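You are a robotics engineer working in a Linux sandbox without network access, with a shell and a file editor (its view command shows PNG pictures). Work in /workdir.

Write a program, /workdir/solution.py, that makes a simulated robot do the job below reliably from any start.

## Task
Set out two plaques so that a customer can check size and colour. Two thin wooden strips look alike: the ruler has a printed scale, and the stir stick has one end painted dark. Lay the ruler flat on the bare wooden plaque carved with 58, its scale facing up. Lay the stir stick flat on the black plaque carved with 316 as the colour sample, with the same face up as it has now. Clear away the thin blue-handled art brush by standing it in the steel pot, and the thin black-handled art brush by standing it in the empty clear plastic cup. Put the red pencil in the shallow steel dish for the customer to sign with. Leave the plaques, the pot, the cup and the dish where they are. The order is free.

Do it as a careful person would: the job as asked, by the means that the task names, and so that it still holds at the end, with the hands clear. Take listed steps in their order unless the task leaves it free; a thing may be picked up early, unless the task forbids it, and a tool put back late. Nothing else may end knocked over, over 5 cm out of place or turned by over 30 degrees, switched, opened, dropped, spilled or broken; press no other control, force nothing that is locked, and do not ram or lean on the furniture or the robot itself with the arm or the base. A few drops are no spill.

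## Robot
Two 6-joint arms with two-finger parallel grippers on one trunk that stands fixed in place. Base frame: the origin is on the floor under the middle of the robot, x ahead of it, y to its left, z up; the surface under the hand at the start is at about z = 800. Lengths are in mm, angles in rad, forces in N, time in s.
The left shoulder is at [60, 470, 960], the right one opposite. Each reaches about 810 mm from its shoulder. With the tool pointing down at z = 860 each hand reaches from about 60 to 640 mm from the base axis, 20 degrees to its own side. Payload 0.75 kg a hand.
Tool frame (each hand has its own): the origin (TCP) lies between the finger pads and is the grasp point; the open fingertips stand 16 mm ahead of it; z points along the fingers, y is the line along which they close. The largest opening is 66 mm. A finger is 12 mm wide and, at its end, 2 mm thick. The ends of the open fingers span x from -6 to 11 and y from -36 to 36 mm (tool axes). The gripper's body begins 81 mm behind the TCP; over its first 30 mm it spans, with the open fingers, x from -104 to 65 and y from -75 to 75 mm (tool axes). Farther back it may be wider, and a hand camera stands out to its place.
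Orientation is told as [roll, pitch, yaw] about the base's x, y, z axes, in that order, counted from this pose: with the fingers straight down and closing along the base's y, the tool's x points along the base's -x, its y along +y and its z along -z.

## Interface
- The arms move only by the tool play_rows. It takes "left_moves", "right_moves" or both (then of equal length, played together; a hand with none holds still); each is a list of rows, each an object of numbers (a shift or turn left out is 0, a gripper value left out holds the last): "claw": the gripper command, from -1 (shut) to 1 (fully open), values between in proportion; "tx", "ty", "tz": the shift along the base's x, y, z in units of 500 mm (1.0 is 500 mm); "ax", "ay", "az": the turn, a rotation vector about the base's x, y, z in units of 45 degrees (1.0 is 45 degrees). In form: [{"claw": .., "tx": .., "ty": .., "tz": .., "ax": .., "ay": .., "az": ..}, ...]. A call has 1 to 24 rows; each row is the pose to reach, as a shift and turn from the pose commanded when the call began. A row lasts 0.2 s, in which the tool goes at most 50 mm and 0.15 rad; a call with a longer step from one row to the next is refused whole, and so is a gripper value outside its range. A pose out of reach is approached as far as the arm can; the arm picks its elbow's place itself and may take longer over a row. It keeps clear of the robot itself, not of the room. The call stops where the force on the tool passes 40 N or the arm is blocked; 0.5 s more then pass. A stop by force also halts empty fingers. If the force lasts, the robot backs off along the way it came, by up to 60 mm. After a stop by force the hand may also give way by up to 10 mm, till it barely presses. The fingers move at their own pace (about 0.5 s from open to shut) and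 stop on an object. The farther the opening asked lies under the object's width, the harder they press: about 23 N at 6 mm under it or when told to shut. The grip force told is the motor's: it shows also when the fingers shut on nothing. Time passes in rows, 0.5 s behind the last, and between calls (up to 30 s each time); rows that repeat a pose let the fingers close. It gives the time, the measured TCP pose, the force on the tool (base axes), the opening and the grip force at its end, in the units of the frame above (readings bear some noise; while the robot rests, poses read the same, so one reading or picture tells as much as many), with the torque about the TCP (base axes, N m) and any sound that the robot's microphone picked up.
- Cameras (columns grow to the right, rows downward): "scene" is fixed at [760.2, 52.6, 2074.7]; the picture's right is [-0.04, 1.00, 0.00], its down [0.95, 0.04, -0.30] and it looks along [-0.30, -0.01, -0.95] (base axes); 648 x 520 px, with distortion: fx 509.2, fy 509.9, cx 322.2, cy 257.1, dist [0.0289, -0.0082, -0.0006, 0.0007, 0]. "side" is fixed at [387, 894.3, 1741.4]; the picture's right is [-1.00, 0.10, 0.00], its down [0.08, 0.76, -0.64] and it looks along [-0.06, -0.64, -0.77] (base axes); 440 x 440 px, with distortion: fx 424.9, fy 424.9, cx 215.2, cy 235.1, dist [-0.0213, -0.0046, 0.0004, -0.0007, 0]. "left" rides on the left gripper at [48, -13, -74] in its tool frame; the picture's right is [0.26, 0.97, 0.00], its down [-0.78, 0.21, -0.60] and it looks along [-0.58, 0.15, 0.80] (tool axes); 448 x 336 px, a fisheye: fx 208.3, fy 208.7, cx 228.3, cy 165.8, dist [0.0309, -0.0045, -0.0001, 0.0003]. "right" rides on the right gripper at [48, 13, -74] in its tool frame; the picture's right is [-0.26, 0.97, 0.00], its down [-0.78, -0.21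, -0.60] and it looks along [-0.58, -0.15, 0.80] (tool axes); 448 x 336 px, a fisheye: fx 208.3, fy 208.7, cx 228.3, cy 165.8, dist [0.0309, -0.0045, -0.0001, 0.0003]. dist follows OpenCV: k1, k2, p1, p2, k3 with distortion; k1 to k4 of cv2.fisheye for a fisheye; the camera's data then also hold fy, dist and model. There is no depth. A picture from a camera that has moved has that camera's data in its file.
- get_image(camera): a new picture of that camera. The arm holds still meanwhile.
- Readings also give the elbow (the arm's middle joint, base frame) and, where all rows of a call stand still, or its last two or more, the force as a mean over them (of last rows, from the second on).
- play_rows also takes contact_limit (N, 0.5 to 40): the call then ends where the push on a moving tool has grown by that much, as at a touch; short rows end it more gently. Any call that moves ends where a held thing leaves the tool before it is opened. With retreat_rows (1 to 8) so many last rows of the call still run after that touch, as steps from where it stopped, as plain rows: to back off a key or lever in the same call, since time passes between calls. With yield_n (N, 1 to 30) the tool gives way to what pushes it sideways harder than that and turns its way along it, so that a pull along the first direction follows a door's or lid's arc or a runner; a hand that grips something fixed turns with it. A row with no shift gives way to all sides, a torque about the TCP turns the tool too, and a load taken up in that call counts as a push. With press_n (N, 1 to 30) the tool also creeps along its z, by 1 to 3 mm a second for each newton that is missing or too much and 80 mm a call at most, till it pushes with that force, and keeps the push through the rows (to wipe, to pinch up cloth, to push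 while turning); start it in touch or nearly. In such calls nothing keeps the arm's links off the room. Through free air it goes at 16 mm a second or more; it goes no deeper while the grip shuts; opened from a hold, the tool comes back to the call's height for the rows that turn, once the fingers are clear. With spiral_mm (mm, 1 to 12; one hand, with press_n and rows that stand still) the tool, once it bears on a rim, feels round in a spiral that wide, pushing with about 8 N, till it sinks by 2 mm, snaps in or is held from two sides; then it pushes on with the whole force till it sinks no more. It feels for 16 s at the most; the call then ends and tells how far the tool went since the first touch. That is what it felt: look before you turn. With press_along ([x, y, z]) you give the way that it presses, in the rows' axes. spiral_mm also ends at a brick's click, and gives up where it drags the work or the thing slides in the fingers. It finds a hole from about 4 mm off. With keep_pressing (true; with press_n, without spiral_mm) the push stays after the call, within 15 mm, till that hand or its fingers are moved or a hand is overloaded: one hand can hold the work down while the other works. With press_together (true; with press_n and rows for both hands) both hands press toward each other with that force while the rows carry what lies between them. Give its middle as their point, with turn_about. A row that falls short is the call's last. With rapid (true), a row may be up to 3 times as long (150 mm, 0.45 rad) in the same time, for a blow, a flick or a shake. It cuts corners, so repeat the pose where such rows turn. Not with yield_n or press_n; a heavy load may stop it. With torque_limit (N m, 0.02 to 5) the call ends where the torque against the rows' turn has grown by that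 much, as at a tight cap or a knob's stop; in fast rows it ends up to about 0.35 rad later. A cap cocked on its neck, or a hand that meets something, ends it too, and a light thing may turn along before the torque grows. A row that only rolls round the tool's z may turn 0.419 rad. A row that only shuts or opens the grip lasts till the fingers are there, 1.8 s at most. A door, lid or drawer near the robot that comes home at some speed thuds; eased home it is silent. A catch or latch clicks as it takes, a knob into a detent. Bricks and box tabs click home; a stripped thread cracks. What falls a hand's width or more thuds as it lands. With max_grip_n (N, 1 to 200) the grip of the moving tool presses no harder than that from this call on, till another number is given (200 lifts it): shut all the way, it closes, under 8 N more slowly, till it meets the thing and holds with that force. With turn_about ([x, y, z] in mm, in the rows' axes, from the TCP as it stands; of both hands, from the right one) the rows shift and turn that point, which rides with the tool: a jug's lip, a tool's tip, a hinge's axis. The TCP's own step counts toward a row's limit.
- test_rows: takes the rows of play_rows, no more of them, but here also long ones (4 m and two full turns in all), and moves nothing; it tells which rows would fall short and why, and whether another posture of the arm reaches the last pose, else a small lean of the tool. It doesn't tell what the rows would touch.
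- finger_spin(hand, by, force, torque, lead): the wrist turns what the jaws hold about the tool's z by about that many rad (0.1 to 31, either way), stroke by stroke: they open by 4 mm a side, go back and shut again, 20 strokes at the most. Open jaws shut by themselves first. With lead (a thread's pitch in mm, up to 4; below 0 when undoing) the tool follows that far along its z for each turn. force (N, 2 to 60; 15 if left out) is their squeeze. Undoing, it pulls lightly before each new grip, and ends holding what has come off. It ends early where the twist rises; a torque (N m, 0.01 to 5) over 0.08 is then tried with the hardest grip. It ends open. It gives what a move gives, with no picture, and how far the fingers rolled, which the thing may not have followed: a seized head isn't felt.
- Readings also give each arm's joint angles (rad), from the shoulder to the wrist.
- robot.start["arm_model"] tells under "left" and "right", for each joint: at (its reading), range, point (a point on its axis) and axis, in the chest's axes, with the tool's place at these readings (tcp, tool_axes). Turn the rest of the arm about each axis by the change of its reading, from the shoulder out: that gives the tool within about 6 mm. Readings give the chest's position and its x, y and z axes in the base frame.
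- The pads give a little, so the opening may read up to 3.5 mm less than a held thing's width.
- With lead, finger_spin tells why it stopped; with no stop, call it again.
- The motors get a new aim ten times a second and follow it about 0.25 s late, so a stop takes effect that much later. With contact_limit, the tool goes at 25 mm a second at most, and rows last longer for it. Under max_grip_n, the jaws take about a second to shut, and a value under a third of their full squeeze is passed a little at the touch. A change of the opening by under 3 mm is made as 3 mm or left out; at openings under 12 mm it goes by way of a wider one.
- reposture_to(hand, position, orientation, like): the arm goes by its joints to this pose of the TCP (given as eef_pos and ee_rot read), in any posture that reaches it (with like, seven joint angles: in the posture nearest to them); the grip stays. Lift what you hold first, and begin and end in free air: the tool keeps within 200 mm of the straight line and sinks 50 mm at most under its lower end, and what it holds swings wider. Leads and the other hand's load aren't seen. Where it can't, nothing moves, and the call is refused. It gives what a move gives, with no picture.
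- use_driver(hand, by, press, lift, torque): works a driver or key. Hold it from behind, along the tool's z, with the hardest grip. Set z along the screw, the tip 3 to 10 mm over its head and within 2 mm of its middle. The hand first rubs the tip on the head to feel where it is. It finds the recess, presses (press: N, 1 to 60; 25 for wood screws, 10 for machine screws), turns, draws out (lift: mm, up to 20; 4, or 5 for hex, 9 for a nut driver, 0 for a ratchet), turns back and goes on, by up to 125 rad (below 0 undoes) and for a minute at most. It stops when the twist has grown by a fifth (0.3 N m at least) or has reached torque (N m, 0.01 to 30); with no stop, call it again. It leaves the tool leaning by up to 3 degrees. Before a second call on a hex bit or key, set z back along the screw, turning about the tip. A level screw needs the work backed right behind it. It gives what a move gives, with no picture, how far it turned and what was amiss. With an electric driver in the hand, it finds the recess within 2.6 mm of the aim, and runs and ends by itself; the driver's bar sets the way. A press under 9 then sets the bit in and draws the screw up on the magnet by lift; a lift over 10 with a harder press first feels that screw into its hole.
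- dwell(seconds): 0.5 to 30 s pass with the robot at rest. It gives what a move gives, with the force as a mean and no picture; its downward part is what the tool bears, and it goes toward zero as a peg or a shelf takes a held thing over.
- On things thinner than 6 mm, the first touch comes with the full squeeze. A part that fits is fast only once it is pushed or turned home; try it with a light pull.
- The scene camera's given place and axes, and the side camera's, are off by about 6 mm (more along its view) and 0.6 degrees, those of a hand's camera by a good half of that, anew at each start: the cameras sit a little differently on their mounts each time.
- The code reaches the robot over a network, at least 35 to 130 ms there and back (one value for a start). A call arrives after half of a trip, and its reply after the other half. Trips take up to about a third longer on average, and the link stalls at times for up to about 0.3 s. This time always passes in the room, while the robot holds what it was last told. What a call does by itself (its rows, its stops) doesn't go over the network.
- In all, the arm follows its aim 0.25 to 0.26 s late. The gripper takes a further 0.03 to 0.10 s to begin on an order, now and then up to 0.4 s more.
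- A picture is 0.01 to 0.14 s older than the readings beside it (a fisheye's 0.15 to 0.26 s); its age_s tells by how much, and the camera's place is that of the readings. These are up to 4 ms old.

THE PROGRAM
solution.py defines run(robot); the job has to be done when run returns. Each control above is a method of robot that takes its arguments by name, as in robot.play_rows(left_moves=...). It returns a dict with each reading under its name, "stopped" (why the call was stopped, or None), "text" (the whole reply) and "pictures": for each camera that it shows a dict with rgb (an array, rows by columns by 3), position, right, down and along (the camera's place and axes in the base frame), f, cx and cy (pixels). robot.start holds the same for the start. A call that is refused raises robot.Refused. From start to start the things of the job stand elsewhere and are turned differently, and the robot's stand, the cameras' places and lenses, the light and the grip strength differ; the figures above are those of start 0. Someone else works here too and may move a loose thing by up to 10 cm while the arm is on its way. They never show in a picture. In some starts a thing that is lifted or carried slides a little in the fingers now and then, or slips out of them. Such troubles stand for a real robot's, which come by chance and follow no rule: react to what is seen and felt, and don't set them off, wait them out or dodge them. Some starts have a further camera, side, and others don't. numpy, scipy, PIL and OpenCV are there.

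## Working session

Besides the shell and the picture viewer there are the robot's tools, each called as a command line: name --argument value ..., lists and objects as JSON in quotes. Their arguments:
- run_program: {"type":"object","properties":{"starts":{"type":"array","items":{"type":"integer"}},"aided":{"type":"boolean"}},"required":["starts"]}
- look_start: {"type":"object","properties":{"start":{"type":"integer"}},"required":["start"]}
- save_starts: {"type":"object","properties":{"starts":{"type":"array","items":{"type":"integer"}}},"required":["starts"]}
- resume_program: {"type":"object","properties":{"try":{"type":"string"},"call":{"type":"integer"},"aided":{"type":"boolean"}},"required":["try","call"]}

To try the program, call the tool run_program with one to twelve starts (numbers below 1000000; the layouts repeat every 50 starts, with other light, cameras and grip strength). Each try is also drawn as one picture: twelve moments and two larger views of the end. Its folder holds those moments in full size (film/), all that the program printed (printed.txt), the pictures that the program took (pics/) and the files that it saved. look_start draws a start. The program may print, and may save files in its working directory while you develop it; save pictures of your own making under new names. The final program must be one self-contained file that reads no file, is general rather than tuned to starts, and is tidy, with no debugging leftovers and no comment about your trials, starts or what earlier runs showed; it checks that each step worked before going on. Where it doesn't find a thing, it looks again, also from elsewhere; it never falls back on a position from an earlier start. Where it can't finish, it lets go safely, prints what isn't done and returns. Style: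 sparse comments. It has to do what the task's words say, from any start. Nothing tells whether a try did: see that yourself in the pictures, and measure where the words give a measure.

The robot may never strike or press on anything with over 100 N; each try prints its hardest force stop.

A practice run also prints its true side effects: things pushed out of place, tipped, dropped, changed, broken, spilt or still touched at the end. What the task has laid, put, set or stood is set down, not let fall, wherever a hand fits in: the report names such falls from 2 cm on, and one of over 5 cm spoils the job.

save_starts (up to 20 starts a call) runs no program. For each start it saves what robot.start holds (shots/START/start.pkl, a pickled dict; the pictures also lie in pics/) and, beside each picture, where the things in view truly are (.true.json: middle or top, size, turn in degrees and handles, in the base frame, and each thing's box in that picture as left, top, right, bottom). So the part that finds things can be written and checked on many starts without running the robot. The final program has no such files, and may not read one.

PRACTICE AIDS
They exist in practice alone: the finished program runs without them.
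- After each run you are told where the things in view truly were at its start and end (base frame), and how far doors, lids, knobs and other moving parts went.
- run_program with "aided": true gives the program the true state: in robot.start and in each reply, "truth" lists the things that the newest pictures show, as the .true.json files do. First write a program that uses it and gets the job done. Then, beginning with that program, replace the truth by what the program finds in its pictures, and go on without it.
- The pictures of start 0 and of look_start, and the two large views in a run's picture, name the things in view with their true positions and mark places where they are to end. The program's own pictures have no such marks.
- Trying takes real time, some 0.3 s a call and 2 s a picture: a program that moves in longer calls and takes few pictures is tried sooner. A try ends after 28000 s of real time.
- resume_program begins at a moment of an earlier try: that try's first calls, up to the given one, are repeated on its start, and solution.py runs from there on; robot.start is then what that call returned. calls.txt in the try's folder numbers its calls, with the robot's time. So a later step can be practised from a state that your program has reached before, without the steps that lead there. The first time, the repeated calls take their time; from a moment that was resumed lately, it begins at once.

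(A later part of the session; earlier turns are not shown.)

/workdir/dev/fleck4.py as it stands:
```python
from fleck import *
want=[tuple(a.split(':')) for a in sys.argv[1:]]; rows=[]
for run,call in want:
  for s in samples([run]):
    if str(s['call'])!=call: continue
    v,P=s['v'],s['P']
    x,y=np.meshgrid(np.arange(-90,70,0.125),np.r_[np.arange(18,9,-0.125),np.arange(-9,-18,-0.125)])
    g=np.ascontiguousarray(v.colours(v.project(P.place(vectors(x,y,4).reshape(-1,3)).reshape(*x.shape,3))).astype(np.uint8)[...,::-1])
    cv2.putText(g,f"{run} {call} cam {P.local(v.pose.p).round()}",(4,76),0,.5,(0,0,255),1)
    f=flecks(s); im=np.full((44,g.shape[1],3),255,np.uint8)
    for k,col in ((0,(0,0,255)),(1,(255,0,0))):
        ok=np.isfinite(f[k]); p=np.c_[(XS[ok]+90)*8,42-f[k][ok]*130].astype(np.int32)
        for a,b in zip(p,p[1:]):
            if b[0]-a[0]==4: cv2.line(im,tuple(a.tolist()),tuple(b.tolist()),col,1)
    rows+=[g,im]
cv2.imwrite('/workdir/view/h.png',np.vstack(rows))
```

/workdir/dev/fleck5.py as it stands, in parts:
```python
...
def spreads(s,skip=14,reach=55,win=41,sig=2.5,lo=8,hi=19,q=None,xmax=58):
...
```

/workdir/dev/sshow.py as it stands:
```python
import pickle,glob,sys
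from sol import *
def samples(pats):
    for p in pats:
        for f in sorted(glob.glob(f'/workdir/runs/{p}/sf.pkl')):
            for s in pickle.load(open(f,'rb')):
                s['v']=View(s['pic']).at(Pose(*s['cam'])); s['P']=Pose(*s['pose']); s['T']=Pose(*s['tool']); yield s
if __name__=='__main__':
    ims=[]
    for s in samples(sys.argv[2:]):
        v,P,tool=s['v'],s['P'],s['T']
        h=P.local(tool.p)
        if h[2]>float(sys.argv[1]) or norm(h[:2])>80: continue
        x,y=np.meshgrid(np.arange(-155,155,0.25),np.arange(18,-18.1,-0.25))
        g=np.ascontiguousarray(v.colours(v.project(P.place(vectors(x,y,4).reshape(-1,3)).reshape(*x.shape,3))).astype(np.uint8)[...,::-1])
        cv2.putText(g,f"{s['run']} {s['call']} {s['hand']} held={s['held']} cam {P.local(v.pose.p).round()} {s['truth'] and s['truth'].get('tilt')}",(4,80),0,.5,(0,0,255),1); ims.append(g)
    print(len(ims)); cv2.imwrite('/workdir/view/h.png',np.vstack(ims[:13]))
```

```bash
cd /workdir/runs; for r in 053_start4013 053_start4025; do echo "#### $r"; awk '/EXPERIMENT turn/{p=1} p' $r/log.txt | grep -E "PICK|DELIVER|FLECK|SETBACK|EXPER|SURVEY|FOUND|SEAT|jaws|TEXT" | cut -c1-230 | head -48; done
```

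```text
#### 053_start4013
[36] SETBACK EXPERIMENT turn it
[37]  jaws 43.1 -> 43.1 0.1 [416.3 110.4 825.8] 
[41] SURVEY ruler* [ -7. -43.] stir st [ -5. -16.] bare pl [ -6. -30.] black p [ -4. -24.] blue br [ -5. -15.] black b [ -6. -21.] pencil [ -6. -16.] pot [ -5. -17.] cup [ -7. -18.] dish [ -3. -16.] shares 0.99 1.00
[41] PICK stir stick>table left cost 12 spot 0 pitch 0 lean 0.00 flip 1 goal [0. 0. 2.] carry
[51]  jaws 0 -> 25.7 32.8 [416.8  78.  816.2] 
[53] DELIVER stir stick>table left cost 1 spot 0 pitch -0 lean 0.01 flip 1 goal [0. 0. 2.] carry
[58] SEAT stir stick 800.0 [0. 0. 0.]
[59]  jaws 38 -> 37.8 0.1 [350.9 247.7 816.3] 
[62] SURVEY ruler* [ -4. -13.] stir st [ -3. -16.] bare pl [ -6. -30.] black p [ -4. -24.] blue br [ -4. -15.] black b [ -6. -20.] pencil [ -5. -15.] pot [ -5. -17.] cup [ -7. -17.] dish [ -2. -15.] shares 0.99 0.98
[62] PICK stir stick>black plaque left cost 1 spot -137 pitch 11 lean -0.00 flip 1 goal None turn
[70]  jaws 0 -> 25.7 33.3 [423.  125.6 816.4] 
[77] SEAT stir stick 800.0 [0. 0. 0.]
[78]  jaws 38 -> 37.8 0.2 [282.1 361.5 817.4] 
[79] EXPERIMENT over
[81] FOUND {'stir stick': [0.96, 351.64, 237.87, 5.24]}
[81] SEAT stir stick 800.0 [0. 0. 0.]
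[81] SURVEY ruler* [ -7. -43.] stir st [ -3. -15.] bare pl [ -6. -30.] black p [ -4. -24.] blue br [ -4. -14.] black b [ -6. -20.] pencil [ -5. -15.] pot [ -5. -17.] cup [ -7. -17.] dish [ -1. -15.] shares 0.99 1.00 0.00 0.00
[81] PICK stir stick>black plaque left cost 7 spot -30 pitch 0 lean 0.00 flip 0 goal [20.  10.  28.8] carry
[86] FLECKED 0 true tilt 180
[90]  jaws 0 -> 25.7 33.2 [337.8 261.9 815.7] 
[92] DELIVER stir stick>black plaque left cost 6 spot -31 pitch -1 lean 0.01 flip 0 goal [20.  10.  28.8] carry
[98]  jaws 38 -> 37.8 0.2 [539.5  82.5 841.7] 
[101] FOUND {'stir stick': [0.67, 542.45, 60.04, 4.71]}
[101] SURVEY ruler* [ -7. -42.] stir st* [ -2. -15.] bare pl [ -6. -30.] black p [ -4. -25.] blue br [ -4. -14.] black b [ -6. -19.] pencil [ -5. -14.] pot [ -5. -17.] cup [ -7. -17.] dish [ -1. -15.] shares 0.99 0.99 0.99 0.83
[101] PICK pencil>dish left cost 1 spot 12 pitch -10 lean 0.00 flip 1 goal [-30.5  30.5  36.6] carry
[109]  jaws 0 -> 5.6 33.5 [267.3 -73.5 818.2] 
[111] DELIVER pencil>dish left cost 0 spot 13 pitch -10 lean 0.03 flip 1 goal [-30.5  30.5  36.6] carry
[123]  jaws 27.0 -> 27.3 0.1 [443.4 431.  856.1] 
[126] FOUND {'pencil': [1.0, 448.51, 431.6, 2.3]}
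[126] SEAT pencil 841.0 [0. 0. 0.]
[126] SURVEY ruler* [ -7. -42.] stir st* [ -2. -15.] bare pl [ -6. -30.] black p [ -4. -25.] blue br [ -4. -14.] black b [ -6. -19.] pencil* [ 15. -14.] pot [ -5. -17.] cup [ -6. -17.] dish [ -1. -15.] shares 1.00 1.00 0.99 0.99 0
[126] PICK blue brush>table left cost 13 spot -12 pitch 0 lean 0.00 flip 0 goal [0. 0. 2.] carry
[138]  jaws 0 -> 6.8 32.9 [355.9  96.5 816.3] 
[140] DELIVER blue brush>table left cost 1 spot -11 pitch 0 lean 0.01 flip 0 goal [0. 0. 2.] carry
[147] SEAT blue brush 800.0 [0. 0. 0.]
[148]  jaws 28.8 -> 28.8 0.1 [290.4  18.9 816.5] 
[151] SURVEY ruler* [ -7. -42.] stir st* [ -2. -15.] bare pl [ -6. -30.] black p [ -4. -25.] blue br [ -4. -16.] black b [ -6. -19.] pencil* [ 15. -14.] pot [ -5. -17.] cup [ -6. -17.] dish [ -1. -15.] shares 1.00 1.00 0.99 0.99 0
[151] PICK blue brush>pot right cost 1 spot 15 pitch -10 lean 0.00 flip 1 goal [ 15.  -25.9 108.6] carry
[162]  jaws 0 -> 7.8 33.1 [290.    0.4 818.1] 
[164] DELIVER blue brush>pot right cost 1 spot 13 pitch -10 lean -0.00 flip 1 goal [ 15.  -25.9 108.6] carry
[177]  jaws 28.8 -> 28.8 0.0 [ 475.7 -242.7  925.9] 
[180] FOUND {'blue brush': [0.52, 448.5, -227.32, 4.71]}
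[180] SURVEY ruler* [ -7. -42.] stir st* [ -1. -15.] bare pl [ -6. -30.] black p [ -4. -25.] blue br* [ -6. -22.] black b [ -5. -19.] pencil* [ 15. -14.] pot [ -5. -17.] cup [ -6. -17.] dish [ -1. -15.] shares 1.00 1.00 1.00 1.00 
[180] PICK black brush>cup right cost 1 spot 15 pitch 0 lean 0.00 flip 1 goal [ -0.  -46.2 101. ] carry
[188]  jaws 0 -> 7.8 33.2 [ 303.  -442.3  817.8] 
[190] DELIVER black brush>cup right cost 1 spot 15 pitch 0 lean -0.01 flip 1 goal [ -0.  -46.2 101. ] carry
[202]  jaws 28.8 -> 28.8 0.1 [ 308.1 -285.   914.4] 
[205] FOUND {'black brush': [0.9, 270.94, -299.86, 4.29]}
#### 053_start4025
[36] SETBACK EXPERIMENT turn it
[37]  jaws 42.8 -> 42.8 0.0 [475.2 155.5 823.6] 
[41] SURVEY ruler* [  5. -30.] stir st [ 6. -7.] bare pl [  5. -12.] black p [  6. -10.] blue br [ 6. -8.] black b [ 5. -7.] pencil [ 4. -6.] pot [ 5. -6.] cup [ 5. -7.] dish [ 7. -7.] shares 1.00 0.91
[41] PICK stir stick>table left cost 14 spot 15 pitch 0 lean 0.00 flip 1 goal [0. 0. 2.] carry
[53]  jaws 0 -> 25.9 33.1 [478.5 121.2 816.9] 
[55] DELIVER stir stick>table left cost 3 spot 15 pitch -0 lean 0.01 flip 1 goal [0. 0. 2.] carry
[61] SEAT stir stick 800.0 [0. 0. 0.]
[62]  jaws 38 -> 37.8 0.1 [404.1 348.7 817.9] 
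[65] SURVEY ruler* [  5. -20.] stir st [ 6. -6.] bare pl [  5. -12.] black p [  6. -10.] blue br [ 6. -7.] black b [ 5. -6.] pencil [ 4. -6.] pot [ 4. -6.] cup [ 5. -7.] dish [ 6. -7.] shares 1.00 0.91
[65] PICK stir stick>black plaque left cost 1 spot -137 pitch 11 lean -0.00 flip 1 goal None turn
[73]  jaws 0 -> 25.9 33.0 [481.9 215.2 818.4] 
[80] SEAT stir stick 800.0 [0. 0. 0.]
[81] TEXT heard: thud, thud
[81]  jaws 38 -> 37.8 0.2 [344.3 453.1 817.3] 
[82] EXPERIMENT over
[84] FOUND {'stir stick': [0.19, 214.0, 744.37, 1.52]}
[86] FOUND {'stir stick': [0.31, 709.99, 424.06, 1.2]}
[89] FOUND {'stir stick': [0.16, 214.05, 744.91, 1.52]}
[92] FOUND {'stir stick': [0.31, 705.8, 370.06, 5.24]}
[95] FOUND {'stir stick': [0.27, 723.74, -225.61, 1.36]}
[96] SURVEY ruler* [  5. -30.] stir stick LOST bare pl [  4. -12.] black p [  7. -10.] blue br [ 6. -7.] black b [ 4. -6.] pencil [ 5. -6.] pot [ 5. -6.] cup [ 5. -7.] dish [ 7. -6.] shares 1.00 0.91 0.00 0.00
[96] PICK pencil>dish left cost 12 spot 25 pitch -30 lean 0.09 flip 1 goal [-21.5 -37.3  36.6] carry
[107]  jaws 0 -> 5.4 32.7 [ 325.6 -106.9  821.1] 
[109] DELIVER pencil>dish left cost 0 spot 26 pitch -31 lean 0.09 flip 1 goal [-21.5 -37.3  36.6] carry
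[124]  jaws 27.0 -> 27.4 0.0 [506.9 355.5 865.6] 
[127] FOUND {'pencil': [0.98, 515.62, 378.48, 4.14]}
[127] SEAT pencil 841.0 [0. 0. 0.]
[127] FOUND {'stir stick': [0.23, 455.71, 305.52, 0.68]}
[127] SURVEY ruler* [  5. -10.] stir stick LOST bare pl [  5. -12.] black p [  5. -10.] blue br [ 6. -7.] black b [ 4. -7.] pencil* [13.  7.] pot [ 5. -6.] cup [ 5. -7.] dish [ 6. -7.] shares 1.00 1.00 1.00 0.91 0.00 0.00
[127] PICK blue brush>table left cost 12 spot -12 pitch 0 lean 0.00 flip 0 goal [0. 0. 2.] carry
[135]  jaws 0 -> 6.5 32.4 [396.3 130.6 816.8] 
[137] DELIVER blue brush>table left cost 0 spot -13 pitch 0 lean 0.01 flip 0 goal [0. 0. 2.] carry
[144] SEAT blue brush 800.0 [0. 0. 0.]
[145]  jaws 28.8 -> 28.4 0.0 [350.6  48.  817.8] 
[148] FOUND {'stir stick': [0.33, 463.3, 295.64, 0.89]}
[148] SURVEY ruler* [  5. -10.] stir stick LOST bare pl [  5. -12.] black p [  5. -10.] blue br [ 6. -9.] black b [ 4. -7.] pencil* [-0.  9.] pot [ 5. -6.] cup [ 5. -7.] dish [ 6. -7.] shares 1.00 1.00 1.00 0.93 0.00 0.00
[148] PICK blue brush>pot right cost 2 spot 15 pitch -10 lean 0.00 flip 1 goal [ 28.9  -7.7 108.6] carry
[161]  jaws 0 -> 7.9 33.0 [347.3  25.7 818.3] 
[163] DELIVER blue brush>pot right cost 1 spot 15 pitch -10 lean 0.01 flip 1 goal [ 28.9  -7.7 108.6] carry
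[176]  jaws 28.8 -> 28.8 0.1 [ 524.5 -122.2  928.2] 
[179] FOUND {'blue brush': [0.61, 509.68, -140.2, 5.55]}
[179] FOUND {'stir stick': [0.31, 599.86, -227.52, 2.36]}
[179] SURVEY ruler* [  5. -10.] stir stick LOST bare pl [  5. -12.] black p [  5. -10.] blue br* [ 12. -14.] black b [ 4. -7.] pencil* [12.  7.] pot [ 5. -6.] cup [ 5. -7.] dish [ 6. -7.] shares 1.00 1.00 1.00 1.00 1.00 0.92 0.00 
[179] PICK black brush>cup right cost 1 spot 15 pitch -10 lean 0.00 flip 1 goal [-46.2   0.  101. ] carry
[193]  jaws 0 -> 7.6 33.0 [ 320.1 -407.9  817.5] 
[195] DELIVER black brush>cup right cost 1 spot 16 pitch -10 lean -0.01 flip 1 goal [-46.2   0.  101. ] carry
[207]  jaws 28.8 -> 28.4 0.0 [ 328.8 -214.1  923.4] 
[210] FOUND {'black brush': [0.75, 297.33, -246.52, 3.46]}
```

View /workdir/runs/053_start4025/film.png

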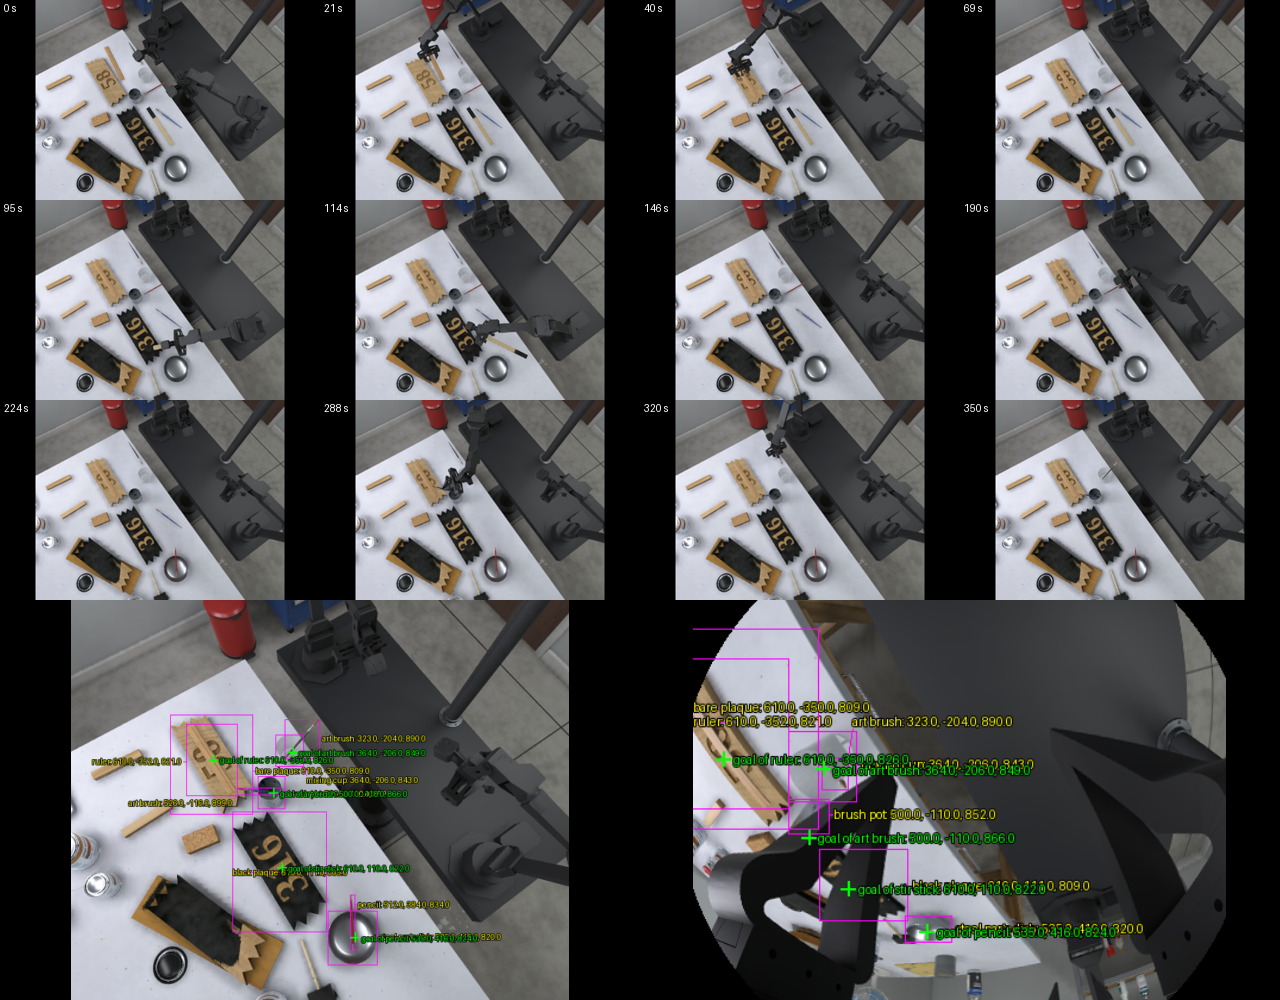

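```bash
cd /workdir/runs; grep -E "^\[(6[5-9]|7[0-9]|8[0-2])\]" 053_start4025/log.txt | cut -c1-260; echo; grep -E "^\[(6[9]|7[0-9])\]" 053_start4013/log.txt | cut -c1-260; sed -n 73,83p 053_start4025/calls.txt; ls 053_start4025/film; cd ../dev; export OMP_NUM_THREADS=1; python sfaces.py 053_start4013; python - <<'E'
from fleck import *
import fleck5
for s in fleck5.S:
    if s['run']=='053_start4013': print(s['call'],s['flip'],s['tip'].round(),fleck5.spreads(s,sig=6,reach=70))
E
python fleck4.py 053_start4013:86 053_start4013:36
```

```text
[65] look scene barepla:36/47 blackbr:35/35 e:9/9 blackpl:56/56 bluebru:41/41 e:9/9 cup:33/41 dish:44/47 nearedg:74/74 pencil:23/23 e:6/6 pot:19/22 sideedg:28/28 stirsti:61/61 e:8/8 
[65] SURVEY ruler* [  5. -20.] stir st [ 6. -6.] bare pl [  5. -12.] black p [  6. -10.] blue br [ 6. -7.] black b [ 5. -6.] pencil [ 4. -6.] pot [ 4. -6.] cup [ 5. -7.] dish [ 6. -7.] shares 1.00 0.91
[65] PICK stir stick>black plaque left cost 1 spot -137 pitch 11 lean -0.00 flip 1 goal None turn
[66]  move l  [482. 215. 916.] err [-0.8 -1.5  1.3] [ 0.3  0.1 -0.3] F [-20.2, 11.9, -1.5] o 42.8 t 112.0
[67] look left barepla:3/3 blackpl:52/52 bluebru:31/31 e:3/3 dish:25/27 fingers:25/40 nearedg:15/15 stirsti:39/39 e:4/4  dl [-0.9 -0.9  0.7][ 0.1 -0.2  0. ]
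[68]  move l  [482. 214. 851.] err [-0.7 -0.7  1.8] [ 0.1 -0.2  0.3] F [5.2, -3.9, 5.1] o 42.8 t 114.2
[69]  move l  [482. 214. 827.] err [-0.5 -1.1 -0.3] [ 0.  -0.3 -0. ] F [3.4, -3.2, 4.9] o 42.8 t 115.4
[70] look left blackpl:29/29 bluebru:14/14 fingers:40/40 stirsti:28/28 e:4/4  dl [ 0.4 -0.2  0.6][0. 0. 0.]
[71]  move l  [481. 214. 818.] err [0.8 0.7 0.6] [-0.1 -0.3 -0.1] F [7.0, -5.7, 8.6] o 42.8 t 116.8
[72]  press [477.2, 223.2, 816.7] [8.2, -6.0, 10.3] 42.8 118.2
[72]  touched [0.8 0.7 2.1]
[73]  press [476.9, 223.3, 816.8] [-1.0, 0.9, 6.4] 25.9 119.5
[73]  jaws 0 -> 25.9 33.0 [481.9 215.2 818.4] 
[74]  move l  [482. 215. 853.] err [ 0.7  1.9 -0.6] [ 0.2  0.4 -0.2] F [-4.3, 2.9, -8.7] o 25.9 t 121.7
[75] look left blackpl:25/25 bluebru:22/22 stirsti:22/22 e:4/4  dl [-0.   0.2 -0.9][0.2 0.  0.1] grip [ 0.1  0.  -0.4][-0.1  0.3 -0.1] est-true [ 6. -7.  1.] tilt 1/0 yaw 120/120.0
[77]  move l  [ 434.  299. 1120.] err [-2.  -0.9 -2.8] [-0.1  0.1 -0. ] F [-2.3, -0.6, -10.4] o 26.6 t 127.2
[80]  move l  [343. 454. 819.] err [ 1.  -1.5 -2.2] [-0.5  0.3 -0.1] F [-15.0, 0.7, 16.6] o 25.9 t 139.2
[80] SEAT stir stick 800.0 [0. 0. 0.]
[81] TEXT heard: thud, thud
[81]  jaws 38 -> 37.8 0.2 [344.3 453.1 817.3] 
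[82]  move l  [345. 453. 867.] err [-2.6  0.4 -3.4] [ 0.2  0.4 -0.1] F [-2.0, -1.7, -10.1] o 37.8 t 143.2
[82] EXPERIMENT over

[69]  press [425.2, 142.4, 817.1] [4.7, -5.3, 12.1] 42.5 118.1
[69]  touched [-1.  -0.3  0.4]
[70]  press [427.3, 143.8, 816.8] [10.2, -8.6, 5.5] 25.7 119.6
[70]  jaws 0 -> 25.7 33.3 [423.  125.6 816.4] 
[71]  move l  [423. 126. 851.] err [-0.9 -0.6  4.1] [ 0.1  0.2 -0.2] F [1.7, -0.4, -7.9] o 25.7 t 121.9
[72] look left blackpl:32/32 bluebru:26/26 e:3/3 stirsti:22/22 e:4/4  dl [ 0.  -0.4 -0.3][0.  0.1 0. ] grip [ 0.1 -0.   0. ][-0.3  0.5  0.1] est-true [ -2.5 -15.4   0.4] tilt 1/0 yaw 120/120.0
[74]  move l  [ 373.  208. 1120.] err [-1.4  1.1 -3.7] [ 0.1  0.  -0.1] F [-2.3, 1.0, -9.8] o 26.7 t 127.4
[77]  move l  [282. 363. 819.] err [-1.6 -0.8 -2.2] [ 0.3 -0.1 -0.1] F [-9.5, 4.7, 2.3] o 26.0 t 139.4
[77] SEAT stir stick 800.0 [0. 0. 0.]
[78]  jaws 38 -> 37.8 0.2 [282.1 361.5 817.4] 
[79]  move l  [282. 361. 867.] err [-1.8  0.9  0.2] [-0.1  0.4  0. ] F [-0.2, 0.2, -10.8] o 37.8 t 142.9
[79] EXPERIMENT over
73 119.5 s play_rows
74 121.7 s play_rows
75 121.8 s get_image
76 123.2 s play_rows
77 127.2 s play_rows
78 128.8 s play_rows
79 134.2 s play_rows
80 139.2 s play_rows
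81 141.2 s play_rows
82 143.2 s play_rows
83 146.2 s play_rows
00_0s.png
01_21s.png
02_40s.png
03_69s.png
04_95s.png
05_114s.png
06_146s.png
07_190s.png
08_224s.png
09_288s.png
10_320s.png
11_350s.png
Trying again: EXPERIMENT turn it.
36 False [-31.  -0.  10.] [0.03645421 0.0067519 ]
47 False [ 1. -2. 11.] [0.03039392 0.00952874]
67 False [-139.    1.   11.] [nan nan]
86 True [-29.   0.  11.] [0.04866708 0.048748  ]
```

View /workdir/view/h.png

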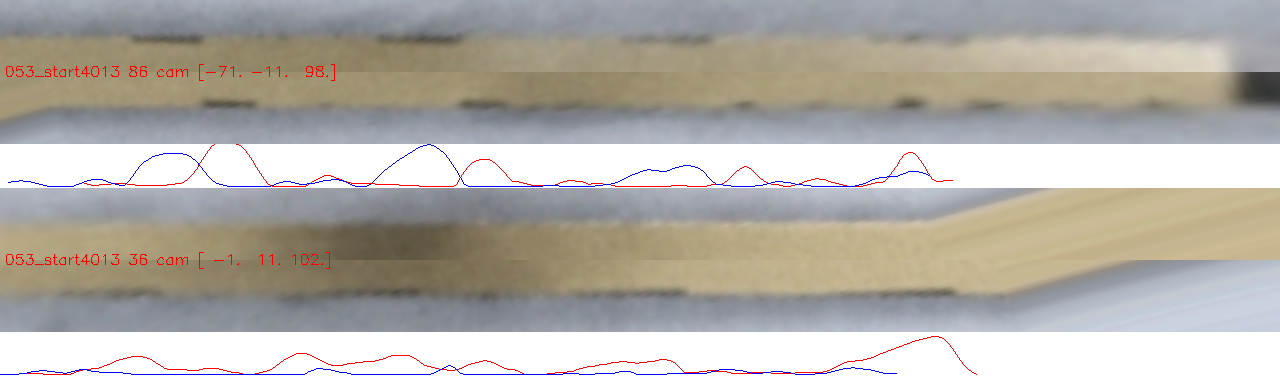

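```bash
cd /workdir; ls; ls dev; wc -l src/*.py; grep -n "flecked_side" -r src dev/*.py | head -20
```

```text
dev
pics
runs
shots
solution.py
src
start0
view
al.py
al2.py
boot.pkl
boot.py
build.py
c1.py
c2.py
c3.py
c4.py
ch.py
ed.py
ends.py
ev.py
exp1.py
exp10.py
exp2.py
exp3.py
exp4.py
exp5.py
exp6.py
exp7.py
exp8.py
exp9.py
faces.py
faces2.py
faces3.py
faces_s.py
fing.py
fing2.py
firsts.pkl
firsts.py
fit2.py
fitpost.py
fleck.py
fleck2.py
fleck3.py
fleck4.py
fleck5.py
fleck6.py
fleck7.py
fleck8.py
flipexp.py
fr.py
fz.py
gr.py
grab.py
held.py
held2.py
hy.py
inplace.py
laststate.py
lo.py
lo2.py
load2.py
lying.py
m.py
margins.py
mc.py
mc2.py
mont.py
moves.py
mv.py
mv2.py
mv3.py
occl.py
ok.py
onpl.py
onpl2.py
onpl3.py
ortho.py
pcrop.py
pdir.py
pdir2.py
pert.py
pert2.py
piv.py
piv2.py
piv3.py
plat.py
post.pkl
post2.pkl
ppat.py
prof.py
replay.py
resume.py
sagr.py
sfaces.py
shapes.py
shapes2.py
slips.py
snap.py
snap2.py
sol.py
src_old
sshow.py
sshow2.py
t2.py
t3.py
te.py
tplan.py
tr.py
trace.py
truth.py
tsearch.py
tturn.py
tw.py
tw2.py
tw3.py
v1.py
v2.py
way.py
why.py
  236 src/a_geometry.py
  285 src/b_things.py
  204 src/c_search.py
  375 src/d_world.py
  334 src/e_plan.py
  114 src/f_arm.py
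  341 src/g_job.py
 1889 total
src/b_things.py:114:    def flecked_side(self, view, sees, tool):
src/b_things.py:136:        side = self.flecked_side(view, sees, tool)
dev/fleck7.py:4:    t.pose=s['P']; r=t.flecked_side(s['v'],s['sees'],s['T']); mid=abs(s['tip'][0])<70
dev/fleck7.py:7:    t.pose=s['P']@Pose([0,0,0],rot_z(np.pi)); C['reversed',t.flecked_side(s['v'],s['sees'],s['T'])]+=1
dev/fleck7.py:9:        t.pose=s['P']@Pose([8*dy,dy,0],np.eye(3)); C['off',s['flip'],t.flecked_side(s['v'],s['sees'],s['T'])]+=mid
dev/fleck8.py:3:src=textwrap.dedent(inspect.getsource(Stick.flecked_side)).replace('if usable.sum() < 90','usable &= (spots>W[0])&(spots<W[1]); N[0]=usable.sum()\n    if usable.sum() < 20')
dev/fleck8.py:4:W=[0,0]; N=[0]; g=dict(vars(sol),W=W,N=N); exec(src,g); fs=g['flecked_side']
dev/fleck8.py:16:    t.pose=s['P']; H[(s['truth']['tilt'] if s['truth'] else 0)>90,abs(h[0])<70,t.flecked_side(s['v'],sees_of(s),s['T'])]+=1
dev/flipexp.py:64:_wrap(Stick, 'flecked_side', lambda t, r, *a: _log('FLECKED', r, 'true tilt', (_truth(t) or {}).get('tilt')))
dev/sol.py:350:    def flecked_side(self, view, sees, tool):
dev/sol.py:372:        side = self.flecked_side(view, sees, tool)
dev/trace.py:64:_wrap(Stick, 'flecked_side', lambda t, r, *a: _log('FLECKED', r, 'true tilt', (_truth(t) or {}).get('tilt')))
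```

```bash
cd /workdir; cat src/b_things.py
```

```text
# ---------------------------------------------------------------- the things and their outlines

# Colour mixes in which a thing is darker than the table.
WARM, COLD, RED, GREY = np.array([[-0.6, 0, 1], [1, 0, -0.4], [-0.2, 1, 0], [0.25, 0.25, 0.25]])
FLAT = Pose(TABLE * UP, np.eye(3))


class Edges:
    """Points on an outline, with its direction, the way out of the thing and the mix that shows it.

    An edge is a SIDE or an END against the table, a MARK within the thing, FAINT or against ANY ground.
    """

    FIELDS = ("point", "along", "out", "mix", "kind")
    SIDE, END, MARK, FAINT, ANY = range(5)

    def __init__(self, point, along, out, mix, kind=SIDE):
        count = len(point)
        self.point, self.along, self.out, self.mix = (np.broadcast_to(v, (count, 3)) for v in (point, along, out, mix))
        self.kind = np.broadcast_to(kind, count).copy()

    def __getitem__(self, chosen):
        return Edges(*(getattr(self, field)[chosen] for field in self.FIELDS))

    @staticmethod
    def join(parts):
        return Edges(*(np.concatenate([getattr(part, field) for part in parts]) for field in Edges.FIELDS))


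class Thing:
    """Its x is its long axis and its origin is at its foot; seat is its height and tilt where it lies."""

    height = 0
    faint = False

    def __init__(self, name):
        self.name = name
        self.pose = None
        self.seat = FLAT
        self.settled = False
        self.overturned = False

    def seems_overturned(self, view, sees, tool):
        return False


class Slab(Thing):
    def __init__(self, name, length, width, height, jagged=0):
        super().__init__(name)
        self.length, self.width, self.height, self.jagged = length, width, height, jagged

    def edges(self, view):
        eye, x, y = view.pose.p, self.pose.R[:, 0], self.pose.R[:, 1]
        sides = [(x, y, self.length - 2 * self.jagged, self.width, Edges.SIDE)]
        if not self.jagged:
            sides.append((y, x, self.width, self.length, Edges.END))
        parts = []
        for (along, across, length, width, kind), sign in itertools.product(sides, (-1, 1)):
            middle = self.pose.p + sign * across * width / 2
            if (eye - middle) @ across * sign < 0:
                middle = middle + self.height * self.pose.R[:, 2]
            spots = np.linspace(5 - length / 2, length / 2 - 5, int(length / 6))
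            parts.append(Edges(middle + np.outer(spots, along), along, sign * across, WARM, kind))
        return Edges.join(parts)

    def distance(self, points):
        half = np.array([self.length, self.width, self.height]) / 2
        beyond = np.abs(self.pose.local(points) - half * UP) - half
        return norm(np.maximum(beyond, 0)) + np.minimum(beyond.max(-1), 0)

    def crossing(self, eye, rays):
        eye, rays = self.pose.local(eye), rays @ self.pose.R
        reach = (np.linspace(0, self.height, 3) - eye[2]) / np.minimum(rays[:, 2:], -0.01)
        spots = np.abs(eye[:2] + reach[..., None] * rays[:, None, :2])
        return np.where((spots < np.array([self.length, self.width]) / 2 + 1.5).all(-1), reach, np.inf).min(1)

    def balls(self):
        x, y = combinations(np.linspace(-0.5, 0.5, 21) * (self.length - 4), np.array([-0.5, 0.5]) * (self.width - 4))
        return vectors(x, y, self.height / 2), np.full(len(x), self.height / 2)

    def holds(self, thing):
        return self.spans(self.pose.local(thing.pose.place(thing.balls()[0])))

    def spans(self, points):
        return (np.abs(points[..., :2]) < [self.length / 2 - 8, self.width / 2 - 2]).all((-1, -2))

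    def resting_poses(self, thing):
        """The ways, in its own frame, in which a strip can lie wholly on this plaque."""
        x, y, yaw = combinations(np.arange(-40, 41, 10), np.arange(-48, 49, 4), np.radians(np.arange(-16, 17, 2)))
        poses = Pose(vectors(x, y, self.height), rot_z(yaw))
        return poses[self.spans(poses.place(thing.balls()[0]))]


class Ruler(Slab):
    def seems_overturned(self, view, sees, tool):
        """Whether a close view shows no print, which unlike the wood's grain changes along the strip."""
        end, side = self.length / 2 - 6, self.width / 2 - 4
        x, y = np.meshgrid(np.arange(-end, end, 0.5), np.arange(-side, side, 0.5))
        points = self.pose.place(vectors(x, y, self.height))
        away = norm(points - view.pose.p)
        visible = sees(points.reshape(-1, 3)).reshape(x.shape)
        near = ndimage.binary_erosion(visible & (away < away.min() + 25), np.ones((1, 21)))
        shade = np.log(view.colours(view.project(points))[..., 0] + 10)
        detail = ndimage.gaussian_filter(shade, (2, 1.5)) - ndimage.gaussian_filter(shade, (2, 6))
        return detail[near].std() < 0.013 if near.sum() > 1000 else self.overturned


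class Stick(Slab):
    """Its painted end lies toward +x. The faces differ only in the dark flecks along their edges."""

    PAINT_BEGINS = 65
    first_side = 0

    def flecked_side(self, view, sees, tool):
        """The long edge, -1 or 1, that is more flecked; 0 if the close view doesn't tell."""
        spots = np.arange(5 - self.length / 2, self.length / 2 - 5, 0.5)
        side, inset, x = np.meshgrid((-1, 1), np.linspace(-3, 3, 25), spots, indexing="ij")
        points = self.pose.place(vectors(x, side * (self.width / 2 - inset), self.height))
        shade = ndimage.gaussian_filter1d(view.colours(view.project(points)).mean(-1), 6) + 1
        dips = (ndimage.grey_closing(shade, (1, 1, 41)) - shade) / shade[:, -1:]
        flecks = np.maximum(dips[:, 9:18].max(1) - dips[:, [1, -2]].max(1), 0)
        edges, inside = points[:, 12], shade[:, -1].mean(0)
        visible, away = sees(edges[0]) & sees(edges[1]), norm(edges.mean(0) - view.pose.p)
        in_shadow = np.abs(spots - self.pose.local(tool.place(FINGERTIP))[0]) < 14
        usable = ndimage.binary_erosion(visible & (away < away.min() + 70), np.ones(9))
        usable &= (spots < self.PAINT_BEGINS - 9) & ~in_shadow
        if usable.sum() < 75:
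            return 0
        as_painted = (inside < 0.45 * np.median(inside[usable])) == (spots > 0)
        ends = visible & (np.abs(spots) > self.PAINT_BEGINS + 12)
        amounts = flecks[:, usable].std(1)
        clear = amounts.max() > max(1.25 * amounts.min(), 0.02) and 2 * as_painted[ends].sum() > ends.sum()
        return int(np.sign(amounts[1] - amounts[0])) if clear else 0

    def seems_overturned(self, view, sees, tool):
        side = self.flecked_side(view, sees, tool)
        self.first_side = self.first_side or side
        return side != self.first_side if side else self.overturned


class Rod(Thing):
    """profile: (place, radius) pairs; plain: spans of even colour; rings: (place, way out) where one ends."""

    def __init__(self, name, profile, plain, rings):
        super().__init__(name)
        self.spots, self.radii = np.array(profile, float).T
        self.plain, self.rings = plain, rings
        self.length = self.spots[-1] - self.spots[0]
        self.width = self.height = 2 * self.radii.max()

    def radius(self, spot):
        return np.interp(spot, self.spots, self.radii)

    def axis(self, spots):
        return self.pose.place(np.outer(spots, [1, 0, 0]) + UP * self.height / 2)

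    def edges(self, view):
        eye, x, parts = view.pose.p, self.pose.R[:, 0], []
        for start, end, mix in self.plain:
            spots = np.linspace(start, end, max(7, int((end - start) / 6)))
            middle = self.axis(spots)
            across = unit(np.cross(x, middle - eye))
            blur = 1.3 * norm(middle - eye) / view.focal[0]
            radius = (self.radius(spots) ** 4 + blur ** 4) ** 0.25
            for out in (across, -across):
                parts.append(Edges(middle + out * radius[:, None], x, out, mix))
        for spot, sign, mix in self.rings:
            middle = self.axis([spot])[0]
            across = unit(np.cross(x, middle - eye))
            points = middle + (np.outer([-0.35, 0, 0.35], across) + 0.85 * np.cross(x, across)) * self.radius(spot)
            parts.append(Edges(points, across * 0.2, sign * x, mix, Edges.END if spot == self.spots[0] else Edges.MARK))
        return Edges.join(parts)

    def distance(self, points):
        local = self.pose.local(points) - UP * self.height / 2
        spot = np.clip(local[..., 0], self.spots[0], self.spots[-1])
        local[..., 0] -= spot
        return norm(local) - self.radius(spot)

    def crossing(self, eye, rays):
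        spots = np.arange(self.spots[0], self.spots[-1], 3.0)
        return first_hit(eye, rays, self.axis(spots), self.radius(spots) + 2)

    def balls(self):
        spots = np.linspace(self.spots[0], self.spots[-1], 21)
        return vectors(spots, 0, self.height / 2), self.radius(spots)


class Vessel(Thing):
    def __init__(self, name, foot, rim, height, clear=False):
        super().__init__(name)
        self.foot, self.rim, self.height, self.faint = foot, rim, height, clear
        self.length = self.width = 2 * rim

    def edges(self, view):
        parts, kind = [], Edges.FAINT if self.faint else Edges.SIDE
        for radius, height in [(self.rim, self.height)] + [(self.foot, 0)] * self.faint:
            angles = np.linspace(0, 2 * np.pi, int(radius * 1.1), endpoint=False)
            out = np.column_stack([np.cos(angles), np.sin(angles), 0 * angles])
            ring = Edges(self.pose.p + radius * out + height * UP, np.cross(UP, out), out, GREY, kind)
            parts.append(ring[unit(view.pose.p - ring.point)[:, 2] > 0.35])
        return Edges.join(parts)

    def distance(self, points):
        local = np.asarray(points) - self.pose.p
        beside = vectors(norm(local[..., :2]) - self.foot, local[..., 2])
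        wall = np.array([self.rim - self.foot, self.height])
        return norm(beside - np.clip(beside @ wall / (wall @ wall), 0, 1)[..., None] * wall)

    def crossing(self, eye, rays):
        shares = np.linspace(0, 1, 12)
        reach = (TABLE + self.height * shares - eye[2]) / np.minimum(rays[:, 2:], -0.01)
        radial = norm(eye[:2] + reach[..., None] * rays[:, None, :2] - self.pose.p[:2])
        inside = radial < self.foot + (self.rim - self.foot) * shares + 1.5
        return np.where(inside & (reach > 0), reach, np.inf).min(1)

    def holds(self, thing):
        return norm(thing.pose.place(thing.balls()[0])[:, :2] - self.pose.p[:2]).min() < self.foot - 5

    def resting_poses(self, thing):
        """The ways, in its own frame, in which a rod can lean on this vessel's rim."""
        heading, skew, inset = combinations(np.radians(np.arange(0, 360, 2)), np.linspace(-0.6, 0.6, 9), (3, 14, 28))
        foot = rot_z(heading + skew)[..., 0] * (inset - self.foot)[:, None] + 4 * UP
        way = unit(rot_z(heading) @ np.array([self.rim - 4, 0, self.height + 3]) - foot)
        R = rot_z(np.arctan2(way[:, 1], way[:, 0])) @ rot_y(-np.arcsin(way[:, 2]))
        return Pose(foot + R @ np.array([thing.length / 2, 0, -thing.height / 2]), R)


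class Border(Thing):
    """An edge of the table, which lies on its +y side."""

    length = 0

    def edges(self, view):
        spots = np.arange(-self.length / 2, self.length / 2, 9.0)
        edges = Edges(self.pose.place(np.outer(spots, [1, 0, 0])), self.pose.R[:, 0], self.pose.R[:, 1], GREY)
        return edges[np.full(len(spots), self.pose.local(view.pose.p)[1] > 0)]

    def crossing(self, eye, rays):
        reach = (TABLE - eye[2]) / np.minimum(rays[:, 2], -0.01)
        return np.where(self.pose.local(eye + reach[:, None] * rays)[:, 1] < 1.5, reach, np.inf)


def make_things():
    brush = [(-112, 1.1), (-82, 2.2), (-42, 3.2), (-2, 4.0), (23, 4.4), (38, 4.2), (51, 3.3),
             (82.5, 2.8), (90, 3.6), (100, 2.6), (112, 0.9)]
    pencil = [(-88.5, 3.5), (72.5, 3.5), (88.5, 0.6)]

    def art_brush(name, mix):
        return Rod(name, brush, [(-104, 48, mix), (86, 106, WARM)], [(-112, -1, mix), (51, 1, mix), (82.5, -1, WARM)])

    things = [
        Ruler("ruler", 312, 34, 3), Stick("stir stick", 300, 27, 4),
        Slab("bare plaque", 399, 130, 19, jagged=32), Slab("black plaque", 399, 130, 19, jagged=32),
        art_brush("blue brush", COLD), art_brush("black brush", GREY),
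        Rod("pencil", pencil, [(-58, 70, WARM)], [(-64, -1, RED), (72.5, 1, RED)]),
        Vessel("pot", 40, 40, 105), Vessel("cup", 35, 46.5, 85, clear=True), Vessel("dish", 64, 74.5, 41),
        Border("near edge"), Border("side edge")]
    return {thing.name: thing for thing in things}


def finger_edges(opening):
    """The outline of both fingertips as the hand's camera sees it, in the tool frame."""
    shape = np.array([[15, 15.55, -15], [8.6, 2.75, 16], [8.3, 0.2, 16.3], [-1.16, 0.2, 16.3], [-13.9, 3.6, -20]])
    parts = []
    for sign in (-1, 1):
        corners = (shape + [0, opening / 2, 0]) * [1, sign, 1]
        for start, end, count, out in ((0, 1, 8, [1, sign, 0.5]), (2, 3, 4, [0, -sign, 0]), (3, 4, 8, [0, -sign, 0])):
            a, b = corners[start], corners[end]
            points = a + np.outer(np.linspace(0.15, 0.85, count), b - a)
            parts.append(Edges(points, unit(b - a), unit(np.array(out, float)), GREY))
    return Edges.join(parts)


def finger_mask(view, tool, opening):
    """Pixels that the fingers may cover."""
    mask = np.zeros(view.rgb.shape[:2], np.uint8)
    for sign in (-1, 1):
        hull = np.array([[8.6, 0, 16.3], [-1.2, 0, 16.3], [8.6, 3, 16], [15, 16, -15], [21, 28, -32], [27, 45, -45],
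                         [24, 60, -70], [-14, 3, -20], [-26, 5, -55], [-30, 5, -80], [20, 0, -50], [0, 50, -90]])
        pixels = view.project(tool.place((hull + [0, opening / 2, 0]) * [1, sign, 1]))
        cv2.fillConvexPoly(mask, cv2.convexHull(pixels.round().astype(np.int32)), 1)
    return cv2.dilate(mask, np.ones((9, 9), np.uint8)) > 0
```

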